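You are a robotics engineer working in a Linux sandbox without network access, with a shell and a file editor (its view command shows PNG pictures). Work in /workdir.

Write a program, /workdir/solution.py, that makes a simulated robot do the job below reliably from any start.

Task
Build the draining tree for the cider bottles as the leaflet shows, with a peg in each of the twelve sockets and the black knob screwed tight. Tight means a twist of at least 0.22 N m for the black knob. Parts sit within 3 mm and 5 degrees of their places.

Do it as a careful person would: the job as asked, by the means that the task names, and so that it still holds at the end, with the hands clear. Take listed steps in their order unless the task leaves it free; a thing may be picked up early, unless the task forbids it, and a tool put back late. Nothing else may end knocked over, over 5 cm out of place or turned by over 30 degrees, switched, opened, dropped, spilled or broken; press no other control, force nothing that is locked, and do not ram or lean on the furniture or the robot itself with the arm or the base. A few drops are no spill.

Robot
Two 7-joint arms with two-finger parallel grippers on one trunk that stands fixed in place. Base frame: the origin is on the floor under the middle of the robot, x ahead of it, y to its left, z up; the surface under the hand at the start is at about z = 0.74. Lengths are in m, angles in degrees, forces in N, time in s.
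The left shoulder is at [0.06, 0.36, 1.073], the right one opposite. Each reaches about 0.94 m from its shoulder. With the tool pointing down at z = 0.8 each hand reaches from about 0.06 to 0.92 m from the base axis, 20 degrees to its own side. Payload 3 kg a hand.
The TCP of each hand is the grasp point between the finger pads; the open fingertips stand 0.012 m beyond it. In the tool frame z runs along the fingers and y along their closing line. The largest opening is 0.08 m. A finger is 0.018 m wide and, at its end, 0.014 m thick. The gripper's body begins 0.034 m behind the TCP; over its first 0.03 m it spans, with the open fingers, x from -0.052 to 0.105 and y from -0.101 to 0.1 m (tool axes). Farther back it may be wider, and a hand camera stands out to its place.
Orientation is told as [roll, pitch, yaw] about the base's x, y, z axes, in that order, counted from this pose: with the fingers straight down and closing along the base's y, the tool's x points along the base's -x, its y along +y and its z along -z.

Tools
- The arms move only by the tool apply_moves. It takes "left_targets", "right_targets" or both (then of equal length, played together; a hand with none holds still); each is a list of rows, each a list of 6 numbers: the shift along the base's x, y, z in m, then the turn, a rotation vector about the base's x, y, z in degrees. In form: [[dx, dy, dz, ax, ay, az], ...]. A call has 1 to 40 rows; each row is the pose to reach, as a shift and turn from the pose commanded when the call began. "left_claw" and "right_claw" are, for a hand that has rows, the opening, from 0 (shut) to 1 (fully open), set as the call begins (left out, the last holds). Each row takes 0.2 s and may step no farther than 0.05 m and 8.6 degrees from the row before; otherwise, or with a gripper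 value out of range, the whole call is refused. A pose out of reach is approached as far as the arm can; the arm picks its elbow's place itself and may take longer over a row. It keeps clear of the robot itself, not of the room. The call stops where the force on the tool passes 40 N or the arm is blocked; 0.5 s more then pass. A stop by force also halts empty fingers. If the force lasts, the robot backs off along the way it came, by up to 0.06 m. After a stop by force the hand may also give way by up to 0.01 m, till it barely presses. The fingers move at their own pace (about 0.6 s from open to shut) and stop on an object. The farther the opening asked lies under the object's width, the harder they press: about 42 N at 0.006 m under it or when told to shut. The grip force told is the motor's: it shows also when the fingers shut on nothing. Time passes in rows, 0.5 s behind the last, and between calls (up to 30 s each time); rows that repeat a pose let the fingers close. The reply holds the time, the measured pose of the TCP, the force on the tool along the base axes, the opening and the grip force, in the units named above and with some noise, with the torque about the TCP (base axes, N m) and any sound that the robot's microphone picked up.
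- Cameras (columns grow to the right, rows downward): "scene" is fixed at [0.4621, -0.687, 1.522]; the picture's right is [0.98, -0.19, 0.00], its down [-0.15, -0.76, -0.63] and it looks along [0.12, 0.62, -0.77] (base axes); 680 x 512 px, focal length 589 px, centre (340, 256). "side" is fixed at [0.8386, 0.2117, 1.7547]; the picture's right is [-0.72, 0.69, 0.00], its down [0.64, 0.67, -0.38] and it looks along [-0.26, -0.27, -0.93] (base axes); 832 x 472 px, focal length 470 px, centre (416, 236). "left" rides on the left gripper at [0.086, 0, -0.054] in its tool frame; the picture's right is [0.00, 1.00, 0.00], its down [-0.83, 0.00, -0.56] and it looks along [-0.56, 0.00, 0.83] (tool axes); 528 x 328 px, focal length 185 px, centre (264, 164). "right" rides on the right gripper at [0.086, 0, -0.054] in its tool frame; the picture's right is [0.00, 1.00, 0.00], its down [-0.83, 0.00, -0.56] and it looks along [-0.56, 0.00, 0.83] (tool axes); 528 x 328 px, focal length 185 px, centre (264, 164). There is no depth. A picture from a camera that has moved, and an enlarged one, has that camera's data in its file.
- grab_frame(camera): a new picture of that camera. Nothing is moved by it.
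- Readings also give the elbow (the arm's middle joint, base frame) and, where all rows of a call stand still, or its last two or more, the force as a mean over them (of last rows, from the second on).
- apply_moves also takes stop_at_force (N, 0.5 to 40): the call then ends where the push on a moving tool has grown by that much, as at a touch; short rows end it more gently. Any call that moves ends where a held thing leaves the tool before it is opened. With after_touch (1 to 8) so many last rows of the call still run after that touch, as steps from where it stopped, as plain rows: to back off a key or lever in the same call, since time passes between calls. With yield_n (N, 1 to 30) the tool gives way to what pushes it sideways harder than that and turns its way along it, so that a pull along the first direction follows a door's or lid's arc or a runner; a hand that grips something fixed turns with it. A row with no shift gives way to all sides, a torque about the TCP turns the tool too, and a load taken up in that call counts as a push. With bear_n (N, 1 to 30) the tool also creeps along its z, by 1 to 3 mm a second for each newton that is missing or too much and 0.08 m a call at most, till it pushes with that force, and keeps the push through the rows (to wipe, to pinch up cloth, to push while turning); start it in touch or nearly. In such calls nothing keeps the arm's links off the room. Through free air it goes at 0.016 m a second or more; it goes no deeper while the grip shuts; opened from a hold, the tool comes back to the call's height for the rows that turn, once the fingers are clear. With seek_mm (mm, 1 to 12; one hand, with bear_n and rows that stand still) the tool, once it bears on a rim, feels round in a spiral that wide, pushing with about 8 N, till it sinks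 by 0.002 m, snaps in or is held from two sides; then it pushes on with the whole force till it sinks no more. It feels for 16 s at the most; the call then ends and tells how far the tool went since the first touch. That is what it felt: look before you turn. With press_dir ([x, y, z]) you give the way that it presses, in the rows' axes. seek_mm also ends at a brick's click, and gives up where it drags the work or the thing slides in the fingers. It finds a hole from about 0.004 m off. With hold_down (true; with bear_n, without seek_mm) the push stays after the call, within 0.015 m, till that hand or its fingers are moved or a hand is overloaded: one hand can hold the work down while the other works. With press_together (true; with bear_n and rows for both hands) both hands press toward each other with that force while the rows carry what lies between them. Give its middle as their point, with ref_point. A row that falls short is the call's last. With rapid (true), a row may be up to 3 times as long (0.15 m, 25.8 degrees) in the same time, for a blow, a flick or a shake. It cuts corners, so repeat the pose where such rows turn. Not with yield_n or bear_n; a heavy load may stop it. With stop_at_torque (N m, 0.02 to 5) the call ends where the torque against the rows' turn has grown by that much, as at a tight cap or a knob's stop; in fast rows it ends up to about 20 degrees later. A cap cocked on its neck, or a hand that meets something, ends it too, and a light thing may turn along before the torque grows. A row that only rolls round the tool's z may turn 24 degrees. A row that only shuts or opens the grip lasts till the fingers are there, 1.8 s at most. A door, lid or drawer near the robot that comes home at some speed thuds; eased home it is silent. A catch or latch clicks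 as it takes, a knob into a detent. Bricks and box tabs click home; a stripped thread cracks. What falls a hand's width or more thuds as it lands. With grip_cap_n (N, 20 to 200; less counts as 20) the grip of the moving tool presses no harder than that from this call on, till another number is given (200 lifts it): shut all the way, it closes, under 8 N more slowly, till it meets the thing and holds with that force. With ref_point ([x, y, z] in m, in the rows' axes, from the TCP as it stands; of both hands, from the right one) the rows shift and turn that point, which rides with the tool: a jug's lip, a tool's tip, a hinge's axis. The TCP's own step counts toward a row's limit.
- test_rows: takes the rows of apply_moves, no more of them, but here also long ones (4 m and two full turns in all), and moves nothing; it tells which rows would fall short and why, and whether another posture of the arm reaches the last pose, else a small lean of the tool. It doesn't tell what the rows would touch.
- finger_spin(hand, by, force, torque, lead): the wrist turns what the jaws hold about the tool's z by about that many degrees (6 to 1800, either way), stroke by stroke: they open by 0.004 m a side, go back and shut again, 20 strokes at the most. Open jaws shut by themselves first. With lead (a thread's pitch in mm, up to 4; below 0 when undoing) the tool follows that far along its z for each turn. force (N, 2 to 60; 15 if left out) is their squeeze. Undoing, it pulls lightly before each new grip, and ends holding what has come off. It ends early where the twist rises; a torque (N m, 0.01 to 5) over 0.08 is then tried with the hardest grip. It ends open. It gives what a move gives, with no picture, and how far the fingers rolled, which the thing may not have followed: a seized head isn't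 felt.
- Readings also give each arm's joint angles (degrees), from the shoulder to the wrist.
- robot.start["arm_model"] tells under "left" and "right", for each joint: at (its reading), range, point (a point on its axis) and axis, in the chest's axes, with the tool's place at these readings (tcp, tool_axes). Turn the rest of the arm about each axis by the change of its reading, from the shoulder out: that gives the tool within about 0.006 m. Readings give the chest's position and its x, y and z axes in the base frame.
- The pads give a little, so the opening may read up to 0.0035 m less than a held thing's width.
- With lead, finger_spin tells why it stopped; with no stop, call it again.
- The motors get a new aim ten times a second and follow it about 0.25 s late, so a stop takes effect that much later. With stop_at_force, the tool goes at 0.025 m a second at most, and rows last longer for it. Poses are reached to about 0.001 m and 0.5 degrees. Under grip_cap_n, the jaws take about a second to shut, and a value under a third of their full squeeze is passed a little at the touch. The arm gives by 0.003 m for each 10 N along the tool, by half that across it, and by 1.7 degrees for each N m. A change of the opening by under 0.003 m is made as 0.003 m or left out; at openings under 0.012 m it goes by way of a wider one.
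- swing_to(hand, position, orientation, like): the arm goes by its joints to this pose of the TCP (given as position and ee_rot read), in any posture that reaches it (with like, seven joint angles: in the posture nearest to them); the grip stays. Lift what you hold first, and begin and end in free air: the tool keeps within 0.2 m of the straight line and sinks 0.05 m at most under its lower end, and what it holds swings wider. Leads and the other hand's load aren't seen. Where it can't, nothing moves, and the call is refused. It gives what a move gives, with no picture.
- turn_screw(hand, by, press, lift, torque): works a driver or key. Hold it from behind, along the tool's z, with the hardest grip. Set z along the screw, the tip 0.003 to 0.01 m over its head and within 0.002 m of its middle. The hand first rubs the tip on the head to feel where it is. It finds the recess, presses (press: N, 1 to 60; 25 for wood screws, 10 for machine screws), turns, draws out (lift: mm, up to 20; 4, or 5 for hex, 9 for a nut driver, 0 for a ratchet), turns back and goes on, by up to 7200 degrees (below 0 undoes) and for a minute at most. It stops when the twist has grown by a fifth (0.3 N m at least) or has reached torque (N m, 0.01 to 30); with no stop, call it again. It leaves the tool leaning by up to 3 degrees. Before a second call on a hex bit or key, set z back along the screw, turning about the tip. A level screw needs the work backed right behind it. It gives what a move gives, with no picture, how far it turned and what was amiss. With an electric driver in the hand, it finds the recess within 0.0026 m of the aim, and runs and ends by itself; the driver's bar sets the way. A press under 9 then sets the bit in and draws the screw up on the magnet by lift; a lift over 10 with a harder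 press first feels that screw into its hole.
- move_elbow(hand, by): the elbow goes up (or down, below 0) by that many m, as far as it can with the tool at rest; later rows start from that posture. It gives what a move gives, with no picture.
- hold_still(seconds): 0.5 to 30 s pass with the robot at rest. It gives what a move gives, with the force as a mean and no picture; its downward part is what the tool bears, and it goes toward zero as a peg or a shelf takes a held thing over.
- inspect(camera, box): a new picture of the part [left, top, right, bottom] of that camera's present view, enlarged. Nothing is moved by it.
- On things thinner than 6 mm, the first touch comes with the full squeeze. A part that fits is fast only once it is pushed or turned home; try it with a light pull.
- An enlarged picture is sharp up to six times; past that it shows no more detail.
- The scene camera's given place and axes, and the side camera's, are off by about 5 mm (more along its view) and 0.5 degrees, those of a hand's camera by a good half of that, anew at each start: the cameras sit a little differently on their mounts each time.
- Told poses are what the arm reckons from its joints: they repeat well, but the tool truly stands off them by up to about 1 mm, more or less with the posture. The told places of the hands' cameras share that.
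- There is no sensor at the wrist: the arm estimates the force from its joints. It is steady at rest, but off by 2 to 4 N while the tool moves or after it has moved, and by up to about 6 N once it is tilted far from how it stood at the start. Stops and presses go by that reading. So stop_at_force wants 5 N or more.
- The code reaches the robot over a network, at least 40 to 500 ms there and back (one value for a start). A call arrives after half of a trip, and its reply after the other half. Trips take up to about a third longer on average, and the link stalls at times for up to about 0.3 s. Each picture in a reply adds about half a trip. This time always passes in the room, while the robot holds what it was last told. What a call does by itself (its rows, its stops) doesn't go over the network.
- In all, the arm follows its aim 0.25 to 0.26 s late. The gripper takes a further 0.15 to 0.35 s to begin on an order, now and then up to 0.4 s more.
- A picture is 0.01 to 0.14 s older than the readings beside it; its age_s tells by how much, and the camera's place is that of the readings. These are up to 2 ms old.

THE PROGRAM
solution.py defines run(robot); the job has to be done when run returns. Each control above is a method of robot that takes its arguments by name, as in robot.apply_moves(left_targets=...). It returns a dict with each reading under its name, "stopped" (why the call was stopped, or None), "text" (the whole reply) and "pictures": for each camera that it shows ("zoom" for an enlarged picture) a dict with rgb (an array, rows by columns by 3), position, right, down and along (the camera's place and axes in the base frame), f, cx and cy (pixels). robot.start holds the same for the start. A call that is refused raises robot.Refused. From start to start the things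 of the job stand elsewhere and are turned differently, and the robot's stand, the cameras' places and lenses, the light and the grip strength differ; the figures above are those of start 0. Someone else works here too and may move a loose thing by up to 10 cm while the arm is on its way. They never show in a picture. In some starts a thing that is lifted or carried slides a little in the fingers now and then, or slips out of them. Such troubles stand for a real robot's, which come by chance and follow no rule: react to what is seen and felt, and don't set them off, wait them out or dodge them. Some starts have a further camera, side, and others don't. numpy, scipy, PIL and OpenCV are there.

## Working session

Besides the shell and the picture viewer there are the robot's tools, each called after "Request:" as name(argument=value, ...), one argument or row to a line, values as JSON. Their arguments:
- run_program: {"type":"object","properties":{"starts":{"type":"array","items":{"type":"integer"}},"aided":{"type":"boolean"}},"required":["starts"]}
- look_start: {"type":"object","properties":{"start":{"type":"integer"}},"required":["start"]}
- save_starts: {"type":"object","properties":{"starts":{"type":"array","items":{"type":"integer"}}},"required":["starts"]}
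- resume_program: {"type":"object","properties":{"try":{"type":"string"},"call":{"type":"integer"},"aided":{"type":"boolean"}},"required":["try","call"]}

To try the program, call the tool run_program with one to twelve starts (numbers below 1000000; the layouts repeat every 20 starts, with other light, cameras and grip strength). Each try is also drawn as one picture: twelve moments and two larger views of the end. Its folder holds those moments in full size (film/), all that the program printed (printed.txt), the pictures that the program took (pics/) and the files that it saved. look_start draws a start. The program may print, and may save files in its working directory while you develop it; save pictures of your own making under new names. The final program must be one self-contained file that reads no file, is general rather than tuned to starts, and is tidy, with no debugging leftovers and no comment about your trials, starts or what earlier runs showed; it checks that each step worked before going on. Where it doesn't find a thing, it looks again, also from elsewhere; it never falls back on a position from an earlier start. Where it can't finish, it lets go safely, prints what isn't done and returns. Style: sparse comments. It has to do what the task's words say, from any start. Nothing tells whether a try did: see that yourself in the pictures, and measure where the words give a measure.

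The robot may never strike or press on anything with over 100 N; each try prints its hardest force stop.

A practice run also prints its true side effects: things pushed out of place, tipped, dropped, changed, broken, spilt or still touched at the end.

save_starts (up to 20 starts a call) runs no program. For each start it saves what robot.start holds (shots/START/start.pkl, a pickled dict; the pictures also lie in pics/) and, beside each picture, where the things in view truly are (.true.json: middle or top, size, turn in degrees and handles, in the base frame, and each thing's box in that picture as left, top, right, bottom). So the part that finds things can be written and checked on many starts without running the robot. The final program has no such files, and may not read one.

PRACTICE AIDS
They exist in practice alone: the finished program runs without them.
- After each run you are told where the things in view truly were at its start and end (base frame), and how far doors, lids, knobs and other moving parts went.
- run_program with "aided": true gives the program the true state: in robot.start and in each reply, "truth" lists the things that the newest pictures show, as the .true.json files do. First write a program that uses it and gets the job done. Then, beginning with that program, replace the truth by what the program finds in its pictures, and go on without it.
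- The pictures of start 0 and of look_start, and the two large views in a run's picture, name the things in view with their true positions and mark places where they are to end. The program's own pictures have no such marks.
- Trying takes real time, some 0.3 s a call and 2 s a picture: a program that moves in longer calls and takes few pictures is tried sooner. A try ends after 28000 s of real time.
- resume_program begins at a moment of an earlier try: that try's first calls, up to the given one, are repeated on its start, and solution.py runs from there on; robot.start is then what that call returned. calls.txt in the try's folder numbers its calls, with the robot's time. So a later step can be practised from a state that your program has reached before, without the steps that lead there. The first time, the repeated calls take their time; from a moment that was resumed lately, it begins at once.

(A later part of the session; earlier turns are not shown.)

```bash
        """Takes the held part before the best of the seats. Returns that, the tool's pose there and the last height."""
        part = hand.held
        for _ in range(3):
            hold, room, options = hand.hold, self.arms.room(hand), []
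            for seat in seats:
                turns = np.arange(0, 360, seat.period or 15)
                cost, postures, last = self.rate_seat(hand, room, part.kind, seat, inv(hold), turns)
                options.append((cost.min(), seat, turns[cost.argmin()], postures[cost.argmin()], last))
            cost, seat, turn, posture, last = min(options, key=lambda o: o[0], default=[np.inf] * 5)
            if not np.isfinite(cost):
                break
            self.arms.go(hand, posture)
            self.eyes.check_approach(hand, seat)
            slip = inv(hold) @ hand.hold
            if norm(slip[:3, 3]) < 0.004 and lean_of(slip) < 4:
                return seat, seat.T @ spin(turn) @ seat.rest @ inv(hand.hold), last
        raise Trouble(f"the {part.kind} can't be brought to its place in this grip")

    def feed(self, hand, goal, axis, overshoot, play):
        """Pushes gently along axis to goal, feeling round where the part catches on an edge."""
        side = unit(np.cross(axis, np.cross(hand.T[:3, 1], axis)))
        sideways = np.array([side, np.cross(axis, side)])
        centre, deepest, tries = np.zeros(2), np.inf, 0
        while tries < len(FEELING_ROUND):
            offset = centre + FEELING_ROUND[tries]
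            hand.slide(pose(offset @ sideways - overshoot * axis) @ goal, axis, 10)
            left = (hand.T[:3, 3] - goal[:3, 3]) @ axis
            if left < play:
                return
            if left < deepest - 0.004:
                centre, deepest, tries = offset, left, 0
            tries += 1
            hand.move(pose(0.003 * axis) @ hand.T)
        raise Trouble(f"the {hand.held.kind} doesn't go in")

    def tighten(self, hand, knob, seat):
        """Screws the knob down, with the tool on the rod's axis."""
        offset = inv(seat.T) @ hand.T
        if norm(offset[:2, 3]) > 0.0015 or lean_of(offset) < 178:
            hand.open(opening(knob))
            hand.move(pose(seat.T[:3, 3] + (THREAD_START + GRASPS["knob"].height) * UP, tool(yaw_of(hand.T) + 180, 0)))
        for _ in range(6):
            reply = hand.call("finger_spin", hand=hand.name, by=1800, force=15, torque=KNOB_TORQUE, lead=1.25)
            if "torque" in (reply["stopped"] or ""):
                return
        raise Trouble("the knob doesn't come tight")

    def place(self, hand, seats):
        """Puts the held part on one of the seats and makes sure that it is there."""
        part = hand.held
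        seat, home, last = self.bring(hand, seats)
        axis, screwed = seat.T[:3, 2], part.kind == "knob" and seat.base is self.scene.dish
        try:
            hand.move(pose((seat.entry + 0.012) * axis) @ home)
            hand.slide(pose((seat.entry + 0.004) * axis) @ home, axis)
            goal = pose((THREAD_START if screwed else last) * axis) @ home
            self.feed(hand, goal, axis, 0.006 if screwed or last < 0.001 else 0, seat.play)
            part.lost = True
            if screwed:
                hand.held = None
                self.tighten(hand, part, seat)
                hand.open(GRASPS["knob"].width + CLEARANCE)
            else:
                hand.release()
        finally:
            hand.move(pose((seat.entry + LEAD) * axis) @ home)
        if lean_of(seat.rest) < 1:
            part.lost = False
            seat = seat if seat.base else Seat(None, level(part.T, TABLE), 0, 0)
            part.lost = not self.eyes.confirm(hand, part, seat)

    def set_down(self, hand):
        """Frees the hand, putting what it holds somewhere on the table."""
        part = hand.held
        for seats in (*self.scene.stations(part), [Seat(None, T, 0.03, 0.06) for T in self.scene.free_spots(part)]):
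            try:
                return self.place(hand, seats)
            except Trouble:
                if not hand.held:
                    return

    def advance(self, kind, goal):
        """Does the next thing that is needed to get a part onto the goal."""
        scene = self.scene
        for hand in self.hands:
            if hand.held:
                self.set_down(hand)
        if not scene.rod_measured:
            self.eyes.locate_rod()
        parts = [p for p in scene.loose(kind) if not p.lost]
        for part in scene.loose(kind):
            if part.lost and (part.tries < 4 or not parts):
                self.eyes.recover(part, goal)
                part.tries += 4 * part.lost
                return
        plan, seats = self.choose(parts, goal)
        if self.pick(plan):
            self.place(plan.hand, seats)

    def install(self, kind, goal):
        """Keeps at it till a part sits on the goal, and returns that part."""
        wanted = self.scene.loose(kind)
        for _ in range(14):
            try:
                self.advance(kind, goal)
            except Trouble as trouble:
                print(f"{trouble}; trying again")
                self.scene.rod_measured = False
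            for part in wanted:
                if part.base is goal.base and not part.lost:
                    if not goal.period or abs(wrap(yaw_of(inv(goal.T) @ part.T), goal.period)) < 3:
                        return part
                    part.base, part.askew = None, True
        raise Trouble(f"no {kind} could be put in")

    # ---- the leaflet's steps

    def thread(self, kind):
        """Puts a part on the rod; the second hub's sockets go between those of the first."""
        scene = self.scene
        height = BOSS_TOP + sum(HEIGHTS[t.kind] for t in scene.stack)
        local, period = rise(height), 0
        if kind == "hub" and scene.stack:
            local, period = local @ spin(yaw_of(inv(scene.dish.T) @ scene.stack[0].T) + STAGGER), 60
        entry = ROD_TOP - height
        scene.stack.append(self.install(kind, Seat(scene.dish, local, entry, 0.018 if entry > 0.05 else 0.003, period)))

    def add_pegs(self):
        hub = [t for t in self.scene.stack if t.kind == "hub"][-1]
        for socket in sorted(SOCKETS, key=lambda S: -(hub.T @ S)[0, 3]):
            self.install("peg", Seat(hub, socket @ rise(-SOCKET_DEPTH), SOCKET_DEPTH, 0.018))

    def withdraw(self):
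        for hand in self.hands:
            if hand.held:
                self.set_down(hand)
        for hand in sorted(self.hands, key=lambda h: h.parked):
            if self.scene.things and not hand.parked:
                self.arms.travel(hand, hand.parking)


def run(robot):
    job = Job(robot)
    steps = [("finding the parts", job.eyes.survey),
             ("the lower hub", lambda: job.thread("hub")),
             ("the lower pegs", job.add_pegs),
             ("the spacer", lambda: job.thread("spacer")),
             ("the upper hub", lambda: job.thread("hub")),
             ("the washer", lambda: job.thread("washer")),
             ("the knob", lambda: job.thread("knob")),
             ("the upper pegs", job.add_pegs)]
    try:
        while steps:
            steps[0][1]()
            steps.pop(0)
    except (Trouble, robot.Refused) as trouble:
        print(f"Stopped: {trouble}. Not done: {', '.join(name for name, _ in steps)}.")
    try:
        job.withdraw()
    except (Trouble, robot.Refused) as trouble:
        print(f"The hands couldn't be taken clear: {trouble}.")
E
cat > src/z_debug.py <<'E'


# ---- debugging layer (not part of the final program)
import time as _time, pickle as _pickle, sys as _sys, traceback as _tb
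np.set_printoptions(precision=1, suppress=True, linewidth=200)
_LOG = open('log.txt', 'w', buffering=1); _JOB = [None]; _N = [0]; _T0 = _time.time(); _CALLS = [0]; _FITS = []
def _rd(): return _JOB[0].hands[0].reading
def _log(*a): print(f"[{_rd()['time_s']:.0f}|{_CALLS[0]}]" if _JOB[0] else '', *a, file=_LOG)
def _truth(T, shape):
    tr = _rd().get('truth') or []
    if len(shape.edges) or not tr: return ''
    c = apply(T, shape.middle if shape is not SHAPES['dish'] and shape is not SHAPES['rod'] else [0, 0, 0.116])
    t = min(tr, key=lambda t: norm(c - t['centre']))
    return f" truth{(c - t['centre']) * 1000}" + (f" dyaw {wrap(yaw_of(T) - t['yaw'], 60):.1f}" if 'hub' in t['name'] else '') if norm(c - t['centre']) < 0.02 else ''
def _dump(views, shape, T0, T, share, who, sigma=None, frame=None):
    _N[0] += 1; name = next((n for n, s in SHAPES.items() if s is shape), 'pads'); D = inv(T0) @ T
    _log(f"  fit#{_N[0]} {who} {name} share {share:.2f} d{D[:3, 3] * 1000} r{rotvec(D[:3, :3])} at{T[:3, 3] * 1000} L{lean_of(T):.0f}" + _truth(T, shape))
    if not views: return
    _pickle.dump(([dict(rgb=cv2.imencode('.jpg', np.clip(v.rgb, 0, 255).astype(np.uint8), [1, 97])[1], f=v.f, cx=v.centre[0], cy=v.centre[1], camera=v.camera, blockers=[(getattr(b, 'kind', None) or b.shape.boxes[0][0][1] * 2, b.T) for b in v.blockers]) for v in views], name, [T0], sigma, frame, (), T @ inv(T0), share, who), open(f'fit{_N[0]:03d}.pkl', 'wb'))
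    ims = []
    for v in views:
        im = np.clip(v.rgb, 0, 255)[:, :, ::-1].astype(np.uint8).copy()
        for u in v.project(apply(T, v.outline(shape, T)[0])): im[int(u[1]), int(u[0])] = (0, 255, 0)
        cv2.putText(im, f"{_N[0]} {who} {share:.2f}", (3, 14), 0, 0.5, (0, 255, 255), 1); ims.append(cv2.resize(im, (528, 328), interpolation=cv2.INTER_AREA))
    cv2.imwrite(f'fit{_N[0]:03d}.jpg', np.hstack(ims))
_fit = fit
def fit(views, parts, sigma, frame, *a, **k):
    M, share = _fit(views, parts, sigma, frame, *a, **k); f = _sys._getframe(1)
    while f.f_code.co_name.startswith('<'): f = f.f_back
    if f.f_code.co_name == 'best': _FITS.append((share, M @ parts[0][1]))
    elif f.f_code.co_name != 'fit_freely': _dump(views, parts[0][0], parts[0][1], M @ parts[0][1], share, f.f_code.co_name, sigma, frame)
    return M, share
_ff = fit_freely
def fit_freely(views, shape, poses):
    T, share = _ff(views, shape, poses); _dump(views, shape, poses[len(poses) // 2 if len(poses) == 7 else 0], T, share, _sys._getframe(1).f_code.co_name); return T, share
_sf = search_fallen
def search_fallen(views, kind, allowed, things):
    t = _time.process_time(); found = _sf(views, kind, allowed, things)
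    _log(f"  search {kind} {len(views)} cpu {_time.process_time() - t:.1f}", ' '.join(f"{s:.2f}{(apply(T, SHAPES[kind].middle) * 1000).round().astype(int)}L{lean_of(T):.0f}" for s, T in found[:4]))
    if len(views) == 1 and found: _dump(views, SHAPES[kind], found[0][1], found[0][1], found[0][0], 'panorama')
    return found
_mh = Eyes.measure_hold
def _jmh(self, view, hand):
    H = hand.hold; T0 = hand.held.T; _FITS.clear(); r = _mh(self, view, hand); D = hand.hold @ inv(H)
    share = min(_FITS, key=lambda f: np.abs(f[1] - hand.held.T).max())[0]
    _dump([view.without(hand.held)], hand.held.shape, T0, hand.held.T, share, 'measure_hold', None, hand.T)
    if norm(D[:3, 3]) > 0.0025 or norm(rotvec(D[:3, :3])) > 1.5: _log(f"SLID {hand.held.kind} {D[:3, 3] * 1000} {rotvec(D[:3, :3])} n{len(_FITS)}", ' '.join(f'{f[0]:.2f}' for f in _FITS[:9]))
    return r
Eyes.measure_hold = _jmh
class _Robot:
    def __init__(self, robot): self._r = robot; self.start = robot.start; self.Refused = robot.Refused
    def __getattr__(self, control):
        def call(**k):
            name = k.get('hand') or k.get('camera') or ('left' if 'left_targets' in k else 'right')
            try: r = getattr(self._r, control)(**k); _CALLS[0] += 1
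            except self.Refused as e: _log('  REFUSED', control, str(e)[:300], 'q', np.array(_rd()[name + '_joint angles']), 'to', np.array(k.get('like', 0))); raise
            extra = [l[:110] for l in r['text'].split('\n') if l.startswith(('heard', 'fingers rolled', 'strokes'))]
            if r['stopped'] or extra: _log(f"  {name} {control} {(r['stopped'] or '')[:75]} {extra or ''} p{np.array(r[name + '_position']) * 1000} gap {r[name + '_finger_gap']}")
            if control == 'swing_to' and not r['stopped'] and np.abs(np.array(r[name + '_joint angles']) - k['like']).max() > 20: _log('  posture off', np.array(r[name + '_joint angles']), np.array(k['like']))
            if k.get(name + '_claw') == 0: _log(f"  grip gap {r[name + '_finger_gap']}")
            return r
        return call
def _wrap(cls, name, show=lambda a, r: ''):
    f = getattr(cls, name)
    def g(self, *a, **k):
        t = _time.process_time()
        try: r = f(self, *a, **k)
        except Trouble as e:
            if not hasattr(e, 'told'): _log(f"{name}: TROUBLE {e}"); e.told = 1
            raise
        s = show(a, r)
        if s is not None: _log(f"{name} {s} cpu {_time.process_time() - t:.1f}")
        return r
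    setattr(cls, name, g)
_sn = lambda S: (S[0].base.kind if S[0].base else 'table' if lean_of(S[0].rest) < 1 else 'lying') if S else '-'
_wrap(Job, 'plan', lambda a, p: f"{'ASKEW ' * p.part.askew}{p.part.kind} to {_sn(a[1])} {p.hand.name} cost {p.cost:.2f} tilt {180 - lean_of(p.grip):.0f} lean {180 - lean_of(p.T @ p.grip):.0f} h {p.grip[2, 3] * 1000:.0f} at{p.part.T[:3, 3] * 1000} q{p.posture.round()}" if p else f'NONE {a[0][0].kind} to {_sn(a[1])}')
_wrap(Job, 'feed', lambda a, r: f"left {(a[0].T - a[1])[:3, 3] @ a[2] * 1000:.1f} F{a[0].reading[a[0].name + '_ft_force']}")
_wrap(Job, 'bring', lambda a, r: f"last {r[2] * 1000:.0f} q{a[0].q.round()} gap {a[0].gap}")
_wrap(Job, 'pick', lambda a, r: None if r else 'again')
_wrap(Job, 'set_down'); _wrap(Job, 'advance', lambda a, r: None); _wrap(Job, 'install', lambda a, r: None)
_wrap(Job, 'thread', lambda a, r: a[0] + ' ' + ' '.join(f"{yaw_of(t.T):.1f}" + _truth(t.T, t.shape) for t in _JOB[0].scene.stack if t.kind == 'hub'))
_wrap(Eyes, 'find', lambda a, r: a[0].kind)
_wrap(Eyes, 'recover', lambda a, r: f"{a[0].kind} {'LOST' if a[0].lost else 'found'} L{lean_of(a[0].T):.0f} at{a[0].middle * 1000}" + _truth(a[0].T, a[0].shape))
_wrap(Eyes, 'notice_moves', lambda a, r: 'MOVED' if r else None)
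_wrap(Eyes, 'survey', lambda a, r: f"{_JOB[0].scene.bounds} " + ' '.join(f"{t.kind}{t.T[:2, 3] * 1000}" for t in _JOB[0].scene.things if t.kind != 'peg'))
_init = Job.__init__
def _jinit(self, robot): _init(self, robot); _JOB[0] = self
Job.__init__ = _jinit
_plan = Job.plan
def _jplan(self, parts, seats):
    if parts[0].askew and seats and seats[0].base and seats[0].base.kind != 'block':
        A = self.scene.all; _pickle.dump(dict(all=[(t.kind, t.T, A.index(t.base) if t.base else None, t.askew, t.lost) for t in A], part=A.index(parts[0]), bounds=self.scene.bounds, q=[h.q for h in self.hands],
            seat=(A.index(seats[0].base), seats[0].local, seats[0].entry, seats[0].play, seats[0].period)), open(f'plan{_CALLS[0]}.pkl', 'wb'))
    return _plan(self, parts, seats)
Job.plan = _jplan
_run = run
def run(robot):
    try: _run(_Robot(robot))
    except Exception: _log('CRASH', ' < '.join(f'{f.name}:{f.lineno}' for f in _tb.extract_tb(_sys.exc_info()[2])[::-1] if f.name != 'g'), repr(_sys.exc_info()[1])); print('CRASH')
    finally: _log(f"real {_time.time() - _T0:.0f} cpu {_time.process_time():.0f}")
_route = route
def route(chain, room, start, goal, gap, load, rest):
    t = _time.process_time(); way = _route(chain, room, start, goal, gap, load, rest)
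    if way is None or _time.process_time() - t > 3:
        _log(f"  route {None if way is None else len(way)} cpu {_time.process_time() - t:.1f}")
        _pickle.dump((chain.__dict__, room.balls, room.far_edge, start, goal, gap, load, rest), open(f'route{_CALLS[0]}.pkl', 'wb'))
    return way
E
./mk.sh; export OMP_NUM_THREADS=1 OPENBLAS_NUM_THREADS=1; (timeout 500 python3 mock.py 0 > /tmp/a.txt 2>&1 &  timeout 500 python3 mock.py 3 > /tmp/b.txt 2>&1; wait); cat /tmp/a.txt /tmp/b.txt | cut -c1-300 | head -30
```

```text
('mount_from_pads', 'pads') 20 [0.98 0.98 0.99 1.   1.  ]
('settle', 'dish') 17 [0.   0.07 0.72 0.76 1.  ]
('settle', 'block') 125 [0.47 0.61 0.77 0.85 0.99]
('settle', 'hub') 147 [0.   0.51 0.67 0.77 0.98]
('settle', 'spacer') 19 [0.7  0.7  0.88 0.91 1.  ]
('settle', 'washer') 19 [0.59 0.65 0.76 0.79 0.94]
('settle', 'knob') 23 [0.11 0.42 0.66 0.74 0.87]
('measure_rod', 'rod') 55 [0.57 0.68 0.81 0.9  1.  ]
('measure_hold', 'hub') 19 [0.46 0.47 0.67 0.78 0.93]
('measure_hold', 'peg') 106 [0.59 0.71 0.77 0.86 0.99]
('measure_hold', 'spacer') 9 [0.68 0.69 0.72 0.79 0.99]
('measure_hold', 'washer') 9 [0.98 0.98 1.   1.   1.  ]
('measure_hold', 'knob') 9 [0.6  0.6  0.67 0.75 0.82]
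0  hub spacer hub washer knob pegs [6, 6] stagger -0.0 t=472 [472|333] real 100 cpu 98
3  hub spacer hub washer knob pegs [6, 6] stagger 0.3 t=482 [482|334] real 95 cpu 95
```

```bash
cd /workdir; ls; wc -l src/*.py; cat mk.sh; cat lg.sh
```

```text
__pycache__
b_fall.py
b_fall2.py
b_fall3.py
b_hold.py
b_hold2.py
bench.py
crop.py
dbg.py
ed.py
ex
exp_drop.py
knobfit.py
lay
lg.sh
lib.py
mk
mk.sh
mock.py
mont.py
pics
rect.py
rt.py
runs
sh.py
shots
solution.py
src
src_v1
start0
t1.py
t2.py
t3.py
t4.py
t5.py
t6.py
t7.py
t8.py
t9.py
v
v1.png
v1.py
v2.png
   82 src/a_math.py
  236 src/b_shapes.py
  253 src/c_vision.py
  116 src/d_fallen.py
   73 src/k_kin.py
  187 src/l_plan.py
  139 src/m_hand.py
  130 src/n_scene.py
  273 src/o_eyes.py
  271 src/p_job.py
  107 src/z_debug.py
 1867 total
#!/bin/bash
cd /workdir; cat src/[a-y]_*.py > lib.py; cp lib.py solution.py
if [ "$1" != final ]; then cat src/z_debug.py >> solution.py; fi
python3 -m py_compile solution.py
#!/bin/bash
# condensed log: anomalies only
for d in "$@"; do echo "== $d"; grep -v 'grip gap\|\] plan \|\] survey\|bring last \|finger_spin  \[\|rose to the torque\|apply_moves stopped in row [0-9]* ([a-z]* hand): the force on the tool changed\|feed left -\?[0-3]\.' $d/log.txt | awk '!/fit#/ || /share 0\.[0-4]/' | sed 's/  */ /g' | cut -c1-${W:-170}; done
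```

```bash
cd /workdir; cat src/p_job.py
```

```text
# ---------------------------------------------------------------- the job

KNOB_TORQUE = 0.45
THREAD_START = 0.008
STAGGER = 30
FEELING_ROUND = [r * np.array([np.cos(a), np.sin(a)]) for r, n in ((0, 1), (0.0013, 6), (0.0026, 8), (0.004, 10))
                 for a in np.arange(n) * 2 * np.pi / n]

Plan = namedtuple("Plan", "cost hand part T grip posture")


class Job:
    def __init__(self, robot):
        self.scene = Scene()
        self.arms = Arms(robot, self.scene)
        self.eyes = Eyes(self.arms, self.scene)
        self.hands = self.arms.hands

    # ---- choosing a hand and a grip

    def rate_seat(self, hand, room, kind, seat, grip, turns):
        """Costs and postures for bringing a part to its seat, and how far above it the part is let go."""
        gap, grip = GRASPS[kind].width + CLEARANCE, seat.rest @ grip
        on_rod = seat.base is self.scene.dish
        last = lowest_on_rod(self.scene.rod, seat.T, grip, gap) if on_rod else 0.0
        cost, postures = rate_strokes(hand.chain, hand.q, room, place_strokes(seat.T, grip, turns, seat.entry, last), gap)
        if on_rod and kind == "knob" and lean_of(grip) < 168:
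            cost[:] = np.inf
        return cost + 15 * last + 10 * (last > 0.075), postures, last

    def rate_takes(self, hand, room, ways, grip):
        """Costs and postures for the ways (part, pose, turn) to take a part."""
        top, goals = self.scene.rod_top, [T @ spin(turn) @ grip for _, T, turn in ways]
        lifts = [top[2] + LEAD - T[2, 3] if norm((part.middle - top)[:2]) < 0.01 else 0 for part, T, _ in ways]
        strokes = np.array([pick_stroke(goal, lift) for goal, lift in zip(goals, lifts)])
        cost, postures = rate_strokes(hand.chain, hand.q, room, strokes, opening(ways[0][0]))
        for k, (part, _, _) in enumerate(ways):
            cost[k] += 0.5 * part.tries + part.askew * (5 * (1 + goals[k][2, 2]) + 5 * abs(goals[k][2, 1]))
            cost[k] -= 0.1 * sum(t.base is part.base for t in self.scene.loose(part.kind))
        return cost, postures

    def plan(self, parts, seats):
        """The hand, part and grip that are best for both picking up and putting in, or None."""
        kind, best = parts[0].kind, Plan(np.inf, *[None] * 5)
        rooms = {hand: self.arms.room(hand) for hand in self.hands}
        for base, grip in grips(kind, parts[0].askew):
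            ways = [(part, *way) for part in parts for way in takes(part, grip, 15 if len(parts) < 3 else 30)]
            for hand in self.hands:
                cost = base + 0.3 * hand.parked
                if not ways or not seats or cost > best.cost:
                    continue
                place = np.min([self.rate_seat(hand, rooms[hand], kind, seat, grip, TURNS)[0] for seat in seats], 0)
                if cost + place.min() >= best.cost:
                    continue
                pick, postures = self.rate_takes(hand, rooms[hand], ways, grip)
                period = seats[0].period or 15
                cost += pick + [place[np.abs(wrap(TURNS - turn, period)) < 7.6].min() for _, _, turn in ways]
                k = cost.argmin()
                if cost[k] < best.cost:
                    part, T, turn = ways[k]
                    turned = (T, spin(turn) @ grip) if kind == "hub" else (T @ spin(turn), grip)
                    best = Plan(cost[k], hand, part, *turned, postures[k])
        return best if best.hand else None

    def choose(self, parts, goal):
        """A plan and its seats: straight to the goal if it can be, else to a place for a better grip."""
        standing = [p for p in parts if not p.askew]
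        fallen = sorted((p for p in parts if p.askew), key=lambda p: p.tries)
        groups = [[p] for p in fallen if p.tries < 4] + [standing] + [[p] for p in fallen if p.tries >= 4]
        for group in filter(None, groups):
            upright_seats, lying_seats = self.scene.stations(group[0])
            for seats in ([goal], upright_seats, lying_seats if group[0].askew else []):
                plan = self.plan(group, seats)
                if plan:
                    return plan, seats
            group[0].tries += 4
        raise Trouble(f"no hand can take a {parts[0].kind}")

    # ---- picking up and putting in

    def pick(self, plan):
        """Takes the planned part. Returns False if it turns out to be elsewhere."""
        hand, part, grip = plan.hand, plan.part, plan.grip
        part.T = plan.T
        part.tries += 1
        self.arms.go(hand, plan.posture)
        hand.open(opening(part))
        if self.eyes.notice_moves(hand):
            return False
        height = hand.T[2, 3]
        try:
            hand.move(rise(HOVER) @ part.T @ grip)
            if self.eyes.locate(hand, part):
                goal = part.T @ grip
                hand.slide(rise(-0.003 * part.askew) @ goal, UP, 10)
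                if hand.T[2, 3] > goal[2, 3] + 0.003:
                    part.lost = part.askew
                    raise Trouble(f"the fingers met something over the {part.kind}")
                hand.take(part)
        finally:
            hand.move(rise(height - hand.T[2, 3]) @ hand.T)
        if not hand.held and part.askew:
            part.lost = True
        elif not hand.held:
            self.eyes.find(part.base or part)
        return bool(hand.held)

    def bring(self, hand, seats):
        """Takes the held part before the best of the seats. Returns that, the tool's pose there and the last height."""
        part = hand.held
        for _ in range(3):
            hold, room, options = hand.hold, self.arms.room(hand), []
            for seat in seats:
                turns = np.arange(0, 360, seat.period or 15)
                cost, postures, last = self.rate_seat(hand, room, part.kind, seat, inv(hold), turns)
                options.append((cost.min(), seat, turns[cost.argmin()], postures[cost.argmin()], last))
            cost, seat, turn, posture, last = min(options, key=lambda o: o[0], default=[np.inf] * 5)
            if not np.isfinite(cost):
                break
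            self.arms.go(hand, posture)
            self.eyes.check_approach(hand, seat)
            slip = inv(hold) @ hand.hold
            if norm(slip[:3, 3]) < 0.004 and lean_of(slip) < 4:
                return seat, seat.T @ spin(turn) @ seat.rest @ inv(hand.hold), last
        raise Trouble(f"the {part.kind} can't be brought to its place in this grip")

    def feed(self, hand, goal, axis, overshoot, play):
        """Pushes gently along axis to goal, feeling round where the part catches on an edge."""
        side = unit(np.cross(axis, np.cross(hand.T[:3, 1], axis)))
        sideways = np.array([side, np.cross(axis, side)])
        centre, deepest, tries = np.zeros(2), np.inf, 0
        while tries < len(FEELING_ROUND):
            offset = centre + FEELING_ROUND[tries]
            hand.slide(pose(offset @ sideways - overshoot * axis) @ goal, axis, 10)
            left = (hand.T[:3, 3] - goal[:3, 3]) @ axis
            if left < play:
                return
            if left < deepest - 0.004:
                centre, deepest, tries = offset, left, 0
            tries += 1
            hand.move(pose(0.003 * axis) @ hand.T)
        raise Trouble(f"the {hand.held.kind} doesn't go in")

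    def tighten(self, hand, knob, seat):
        """Screws the knob down, with the tool on the rod's axis."""
        offset = inv(seat.T) @ hand.T
        if norm(offset[:2, 3]) > 0.0015 or lean_of(offset) < 178:
            hand.open(opening(knob))
            hand.move(pose(seat.T[:3, 3] + (THREAD_START + GRASPS["knob"].height) * UP, tool(yaw_of(hand.T) + 180, 0)))
        for _ in range(6):
            reply = hand.call("finger_spin", hand=hand.name, by=1800, force=15, torque=KNOB_TORQUE, lead=1.25)
            if "torque" in (reply["stopped"] or ""):
                return
        raise Trouble("the knob doesn't come tight")

    def place(self, hand, seats):
        """Puts the held part on one of the seats and makes sure that it is there."""
        part = hand.held
        seat, home, last = self.bring(hand, seats)
        axis, screwed = seat.T[:3, 2], part.kind == "knob" and seat.base is self.scene.dish
        try:
            hand.move(pose((seat.entry + 0.012) * axis) @ home)
            hand.slide(pose((seat.entry + 0.004) * axis) @ home, axis)
            goal = pose((THREAD_START if screwed else last) * axis) @ home
            self.feed(hand, goal, axis, 0.006 if screwed or last < 0.001 else 0, seat.play)
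            part.lost = True
            if screwed:
                hand.held = None
                self.tighten(hand, part, seat)
                hand.open(GRASPS["knob"].width + CLEARANCE)
            else:
                hand.release()
        finally:
            hand.move(pose((seat.entry + LEAD) * axis) @ home)
        if lean_of(seat.rest) < 1:
            part.lost = False
            seat = seat if seat.base else Seat(None, level(part.T, TABLE), 0, 0)
            part.lost = not self.eyes.confirm(hand, part, seat)

    def set_down(self, hand):
        """Frees the hand, putting what it holds somewhere on the table."""
        part = hand.held
        for seats in (*self.scene.stations(part), [Seat(None, T, 0.03, 0.06) for T in self.scene.free_spots(part)]):
            try:
                return self.place(hand, seats)
            except Trouble:
                if not hand.held:
                    return

    def advance(self, kind, goal):
        """Does the next thing that is needed to get a part onto the goal."""
        scene = self.scene
        for hand in self.hands:
            if hand.held:
                self.set_down(hand)
        if not scene.rod_measured:
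            self.eyes.locate_rod()
        parts = [p for p in scene.loose(kind) if not p.lost]
        for part in scene.loose(kind):
            if part.lost and (part.tries < 4 or not parts):
                self.eyes.recover(part, goal)
                part.tries += 4 * part.lost
                return
        plan, seats = self.choose(parts, goal)
        if self.pick(plan):
            self.place(plan.hand, seats)

    def install(self, kind, goal):
        """Keeps at it till a part sits on the goal, and returns that part."""
        wanted = self.scene.loose(kind)
        for _ in range(14):
            try:
                self.advance(kind, goal)
            except Trouble as trouble:
                print(f"{trouble}; trying again")
                self.scene.rod_measured = False
            for part in wanted:
                if part.base is goal.base and not part.lost:
                    if not goal.period or abs(wrap(yaw_of(inv(goal.T) @ part.T), goal.period)) < 3:
                        return part
                    part.base, part.askew = None, True
        raise Trouble(f"no {kind} could be put in")

    # ---- the leaflet's steps

    def thread(self, kind):
        """Puts a part on the rod; the second hub's sockets go between those of the first."""
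        scene = self.scene
        height = BOSS_TOP + sum(HEIGHTS[t.kind] for t in scene.stack)
        local, period = rise(height), 0
        if kind == "hub" and scene.stack:
            local, period = local @ spin(yaw_of(inv(scene.dish.T) @ scene.stack[0].T) + STAGGER), 60
        entry = ROD_TOP - height
        scene.stack.append(self.install(kind, Seat(scene.dish, local, entry, 0.018 if entry > 0.05 else 0.003, period)))

    def add_pegs(self):
        hub = [t for t in self.scene.stack if t.kind == "hub"][-1]
        for socket in sorted(SOCKETS, key=lambda S: -(hub.T @ S)[0, 3]):
            self.install("peg", Seat(hub, socket @ rise(-SOCKET_DEPTH), SOCKET_DEPTH, 0.018))

    def withdraw(self):
        for hand in self.hands:
            if hand.held:
                self.set_down(hand)
        for hand in sorted(self.hands, key=lambda h: h.parked):
            if self.scene.things and not hand.parked:
                self.arms.travel(hand, hand.parking)


def run(robot):
    job = Job(robot)
    steps = [("finding the parts", job.eyes.survey),
             ("the lower hub", lambda: job.thread("hub")),
             ("the lower pegs", job.add_pegs),
             ("the spacer", lambda: job.thread("spacer")),
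             ("the upper hub", lambda: job.thread("hub")),
             ("the washer", lambda: job.thread("washer")),
             ("the knob", lambda: job.thread("knob")),
             ("the upper pegs", job.add_pegs)]
    try:
        while steps:
            steps[0][1]()
            steps.pop(0)
    except (Trouble, robot.Refused) as trouble:
        print(f"Stopped: {trouble}. Not done: {', '.join(name for name, _ in steps)}.")
    try:
        job.withdraw()
    except (Trouble, robot.Refused) as trouble:
        print(f"The hands couldn't be taken clear: {trouble}.")
```

```bash
cd /workdir; cat src/o_eyes.py
```

```text
# ---------------------------------------------------------------- looking

LOOKOUTS = [(0.63, 0.26), (0.52, 0.12), (0.68, 0.42), (0.48, 0.4), (0.7, 0.15)]


def lookout(hand, x, y):
    return hand.posture_for(pose([x, y, 1.15], tool(0, -28)))


class Eyes:
    def __init__(self, arms, scene):
        self.arms, self.hands, self.scene = arms, arms.hands, scene

    def frame(self, hand, picture):
        return View(picture, hand.camera(), hand.gain, [Body(gripper(hand.gap), hand.T)] + self.scene.things)

    def view(self, hand, points=None, margin=0.01):
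        return self.frame(hand, hand.picture(points, margin))

    def calibrate(self, hand):
        """Finds the hand camera's colour cast and its true place on the gripper."""
        hand.gain = white_balance(self.view(hand))
        best = 0
        for gap in (0.08, 0.05, 0.025):
            hand.open(gap)
            picture = hand.picture(apply(hand.T, pads(hand.gap).edges[:, :2].reshape(-1, 3)))
            mount, share = mount_from_pads(picture, hand.gap, hand.gain)
            if share > best:
                best, hand.mount = share, mount
            if best > 0.7:
                break
        if best < 0.4:
            raise Trouble(f"the {hand.name} camera doesn't show the fingers clearly")

    def survey(self):
        scene, (x, y) = self.scene, LOOKOUTS[0]
        for hand in self.hands:
            hand.move(rise(max(SAFE_HEIGHT - hand.T[2, 3], 0)) @ hand.T)
        for hand in sorted(self.hands, key=lambda h: h.side * h.T[1, 3]):
            hand.swing(lookout(hand, x, y * hand.side))
        for hand in self.hands:
            self.calibrate(hand)
        views = {hand: self.view(hand) for hand in self.hands}
        scene.bounds = table_bounds(list(views.values()))
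        leaflet, score = search_leaflet(list(views.values()), scene.bounds[1][0])
        if score > 0.3:
            scene.all.append(Thing("leaflet", leaflet))
        for kind, count in COUNTS.items():
            for _ in range(count):
                for view in views.values():
                    view.blockers[1:] = scene.things
                self.spot(scene.add(kind), views)
        for thing in [t for t in scene.all if t.lost]:
            self.find(thing)

    def lookouts(self, near):
        """Takes a hand to one place over the table after another, beginning above near."""
        hands = sorted(self.hands, key=lambda h: (not h.held, -h.side * near[1]))
        places = [(hands[0], np.clip(near[0] + 0.08, 0.45, 0.7), np.clip(near[1], -0.45, 0.45))]
        for hand, x, y in places + [(hand, x, y * hand.side) for x, y in LOOKOUTS for hand in hands]:
            posture = lookout(hand, x, y)
            if posture is not None and not self.arms.other(hand).held:
                self.arms.go(hand, posture)
                yield hand

    def sight(self, centre, points, axis, distances, tilts):
        """Takes two close pictures of the points, from two sides of their axis."""
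        poses = np.array([pose(centre, tool(a, t)) @ rise(-d) for a in TURNS for t in tilts for d in distances])
        options = []
        for hand in self.hands:
            cost, postures = rate_strokes(hand.chain, hand.q, self.arms.room(hand), poses[:, None], hand.gap)
            cost += 0.5 * hand.parked + 4 * norm(poses[:, :3, 3] - centre)
            for k in np.flatnonzero(np.isfinite(cost)):
                others = [t for t in self.scene.things if t.kind != "dish" and norm(t.middle - centre) > 0.002]
                view = View(hand.lens, poses[k] @ hand.mount, blockers=[Body(gripper(hand.gap), poses[k])] + others)
                cost[k] += 5 * (1 - view.sees(points).mean())
            across = unit(np.cross((poses @ hand.mount)[:, :3, 3] - centre, axis))
            pairs = cost[:, None] + cost + 6 * np.abs(across @ across.T)
            options.append((pairs.min(), hand, postures[list(np.unravel_index(pairs.argmin(), pairs.shape))]))
        cost, hand, postures = min(options, key=lambda o: o[0])
        views = []
        for posture in postures if np.isfinite(cost) else ():
            self.arms.go(hand, posture)
            views.append(self.view(hand, points, 0.025))
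        return views

    def sight_part(self, part):
        return self.sight(part.middle, part.points, part.T[:3, 2], (0.08, 0.13, 0.19, 0.27), (0, 25))

    # ---- things that stand upright

    def settle(self, view, thing):
        """Fits a thing near its known pose. Tells whether it is there."""
        view = view.without(*self.scene.carried(thing))
        yaws = {"hub": range(-12, 13, 4), "block": range(-4, 5, 2)}.get(thing.kind, [0])
        T, _ = sweep([view], thing.shape, [thing.T @ spin(a) for a in yaws], grid(0.008, 0.0015))
        sigma = [0.003, 0.003, 1e-6, 0.2, 0.2, 5 if len(yaws) > 1 else 1e-6]
        motion, share = fit([view], [(thing.shape, T)], sigma, T)
        if share > 0.45:
            self.scene.shift(thing, level(motion @ T, thing.T[2, 3]))
        return share > 0.45

    def spot(self, thing, views):
        """Searches the views, a dict by hand, for the thing and makes sure of it in a closer picture."""
        scene, before = self.scene, thing.T
        clear = {hand: view.without(*scene.carried(thing)) for hand, view in views.items()}
        cells = scene.free_cells(thing) & np.any([view.overlooks(FLOOR + TABLE * UP) for view in views.values()], 0)
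        for score, T in search(list(clear.values()), thing.kind, cells)[:3]:
            if score < 0.15:
                break
            scene.shift(thing, pose(T[:3, 3], before[:3, :3]) if thing is scene.dish else T)
            for hand in sorted(clear, key=lambda h: norm(clear[h].eye - T[:3, 3])):
                if clear[hand].sees(thing.points).mean() > 0.4 and self.settle(self.view(hand, thing.points, 0.015), thing):
                    if thing.kind == "block" and thing.T[:3, 0] @ before[:3, 0] < 0:
                        scene.shift(thing, thing.T @ spin(180))
                    thing.lost = False
                    scene.rod_measured &= thing is not scene.dish
                    return True
        scene.shift(thing, before)
        return False

    def find(self, thing):
        """Looks for the thing from one place after another."""
        if not any(self.spot(thing, {hand: self.view(hand)}) for hand in self.lookouts(thing.middle)):
            if thing.kind not in GRASPS:
                raise Trouble(f"the {thing.kind} is nowhere to be seen")
            thing.lost = True

    def notice_moves(self, hand):
        """Looks over the table for things that no longer stand where they did. Tells if there were any."""
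        view, moved = self.view(hand), False
        for thing in [t for t in self.scene.things if t.kind in COUNTS and not t.base and not t.askew]:
            clear, before = view.without(*self.scene.carried(thing)), thing.T
            if clear.overlooks(thing.T[:3, 3]) and clear.sees(thing.points).mean() > 0.7:
                if sweep([clear], thing.shape, [thing.T], grid(0.006, 0.002), LOOKS[thing.kind].band)[1] < 0.25:
                    moved |= self.spot(thing, {hand: view}) and norm((thing.T - before)[:3, 3]) > 0.008
        return moved

    # ---- the rod

    def measure_rod(self, views, sigma, axes):
        """Fits the rod's top and tells whether it is there."""
        scene, top = self.scene, self.scene.rod_top
        motion, share = fit([view.without(scene.rod) for view in views], [(scene.rod.shape, scene.rod.T)],
                            sigma, pose(top, axes), (0.005, 0.003, 0.002, 0.001, 0.0006))
        if share > 0.4:
            scene.shift(scene.dish, pose((apply(motion, top) - top) * [1, 1, 0]) @ scene.dish.T)
        return share > 0.4

    def locate_rod(self):
        for _ in range(3):
            top = self.scene.rod_top
            views = self.sight(top, top + np.outer([0.002, -0.06], UP), UP, (0.035, 0.06), (0,))
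            if self.measure_rod(views, [0.003, 0.003, 0.001, 0.5, 0.5, 1e-6], np.eye(3)):
                self.scene.rod_measured = True
                return
            self.find(self.scene.dish)
        raise Trouble("the rod isn't seen clearly")

    def dish_stays(self, hand):
        dish, before = self.scene.dish, self.scene.dish.T
        stays = self.settle(self.view(hand, dish.points), dish) and norm((dish.T - before)[:3, 3]) < 0.007
        self.scene.shift(dish, before)
        return stays

    # ---- before taking and before putting in

    def locate(self, hand, part):
        """Measures the place of the part under the hand. Tells whether it is there."""
        ground = part.base or part
        view = self.view(hand, np.vstack([part.points, ground.points]))
        if not part.askew:
            return self.settle(view, ground)
        T, share = fit_freely([view.without(part, *floors(self.scene.things))], part.shape, [part.T])
        part.T = rest_on_floor(part.shape, T, self.scene.things)
        return share > 0.4

    def measure_hold(self, view, hand):
        """Finds how the held part sits in the fingers now. Tells whether it is seen there."""
        def best(motions, handicap):
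            fits = [(fit([view], [(part.shape, M @ part.T)], sigma, hand.T), M) for M in motions]
            return max(((share - handicap, motion @ M) for (motion, share), M in fits), key=lambda f: f[0])

        part, sigma = hand.held, [0.0015, 0.0004, 0.0015, 0.3, 1.5, 0.3]
        view = view.without(part)
        found = [best([np.eye(4)], 0), best(along(-part.T[:3, 2], np.arange(0.003, 0.026, 0.003)), 0.06)]
        if max(f[0] for f in found) < 0.5:
            found.append(best([hand.T @ pose([x, 0, z], rot([0, a, 0])) @ inv(hand.T) for a in (-16, -8, 0, 8, 16)
                               for x in np.arange(-0.008, 0.009, 0.004) for z in np.arange(0, 0.017, 0.004)], 0.15))
        share, motion = max(found, key=lambda f: f[0])
        part.T = motion @ part.T
        hand.hold = inv(hand.T) @ part.T
        return share > 0.25

    def check_approach(self, hand, seat):
        """Measures the held part and the seat before it, and raises Trouble if either isn't there."""
        scene, part, base = self.scene, hand.held, seat.base
        target = scene.rod_top + np.outer([0, -0.07], UP) if base is scene.dish else (base or part).points
        view = self.view(hand, np.vstack([part.points, target]))
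        if not self.measure_hold(view, hand) and base:
            raise Trouble(f"the {part.kind} isn't seen clearly in the fingers")
        if base is scene.dish:
            side = unit(hand.T[:3, 1] * [1, 1, 0])
            axes = np.column_stack([np.cross(side, UP), side, UP])
            there = self.measure_rod([view], [1e-6, 0.001, 0.001, 0.5, 0.5, 1e-6], axes) or self.dish_stays(hand)
        else:
            there = not base or self.settle(view, base)
        if not there:
            self.find(base if base.kind == "block" else scene.dish)
            raise Trouble(f"the {base.kind} isn't where it was")

    # ---- after putting in, and after a fall

    def seated(self, views, part, seat):
        """Whether the views show the part on the seat. If so, it is noted there."""
        views, T = [view.without(part) for view in views], seat.T
        if part.kind == "hub" and views:
            T, _ = sweep(views, part.shape, [T @ spin(a) for a in range(-30, 30, 3)], grid(0.002, 0.001))
        sag = 3 if part.kind == "peg" else 0.5
        motion, share = fit(views, [(part.shape, T)], [0.001, 0.001, 0.001, sag, sag, 3 * (part.kind == "hub") + 1e-6], T)
        if share > 0.45:
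            part.T = motion @ T if part.kind == "peg" else seat.T @ spin(yaw_of(inv(seat.T) @ motion @ T))
            part.base, part.askew, part.lost = seat.base, False, False
        return share > 0.45

    def confirm(self, hand, part, seat):
        part.T = seat.T
        return self.seated([self.view(hand, part.points)], part, seat) or self.seated(self.sight_part(part), part, seat)

    def examine(self, part, T):
        """Looks closely at a pose that a fallen part may have. If the part is near it, it is noted there."""
        scene = self.scene
        part.T, part.lost = T, False
        views = [view.without(part) for view in self.sight_part(part)]
        part.lost = True
        near = norm(FLOOR[..., :2] - part.middle[:2]) < 0.04
        poses = [T for _, T in search_fallen(views, part.kind, near, scene.things)[:5]] if views else []
        if poses:
            views = [view.without(*floors(scene.things)) for view in views]
            T, share = fit_freely(views, part.shape, poses)
            if part.kind == "peg":
                T, share = fit_freely(views, part.shape, T @ along(UP, np.arange(-0.009, 0.0091, 0.003)))
            if share > 0.55:
                part.T, part.lost = rest_on_floor(part.shape, T, scene.things), False
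                part.askew = lean_of(part.T) > 0.5 or abs(part.T[2, 3] - TABLE) > 0.001
        return not part.lost

    def recover(self, part, goal):
        """Looks for a lost part: on a seat that it may have fallen onto, then all over the table."""
        scene, last, part.base = self.scene, part.T, None
        for seat in [goal] + (scene.empty_holes(part) if part.kind == "peg" else []):
            offset = apply(inv(seat.T), last[:3, 3])
            if norm(offset[:2]) < 0.015 and offset[2] < seat.entry + 0.1:
                part.T, part.lost = seat.T, False
                if self.seated(self.sight_part(part), part, seat):
                    return
                part.T, part.lost = last, True
        tried = []
        for hand in self.lookouts(last[:3, 3]):
            view = self.frame(hand, hand.panorama())
            for block in [t for t in scene.things if t.kind == "block"]:
                if view.overlooks(block.middle) and view.without(*scene.carried(block)).sees(block.points).mean() > 0.8:
                    self.settle(view, block)
            allowed = scene.cells() & view.overlooks(FLOOR + TABLE * UP)
            found = [(score, apply(T, part.shape.middle), T) for score, T in search_fallen([view], part.kind, allowed, scene.things)]
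            for score, middle, T in sorted(found, key=lambda f: 0.3 * norm(f[1] - last[:3, 3]) - f[0])[:3]:
                if score > (0.45 if part.kind == "peg" else 0.15) and sum(norm(middle - p) < 0.02 for p in tried) < 2:
                    tried += [middle] * 1
                    if self.examine(part, T):
                        return
        part.T = last
```

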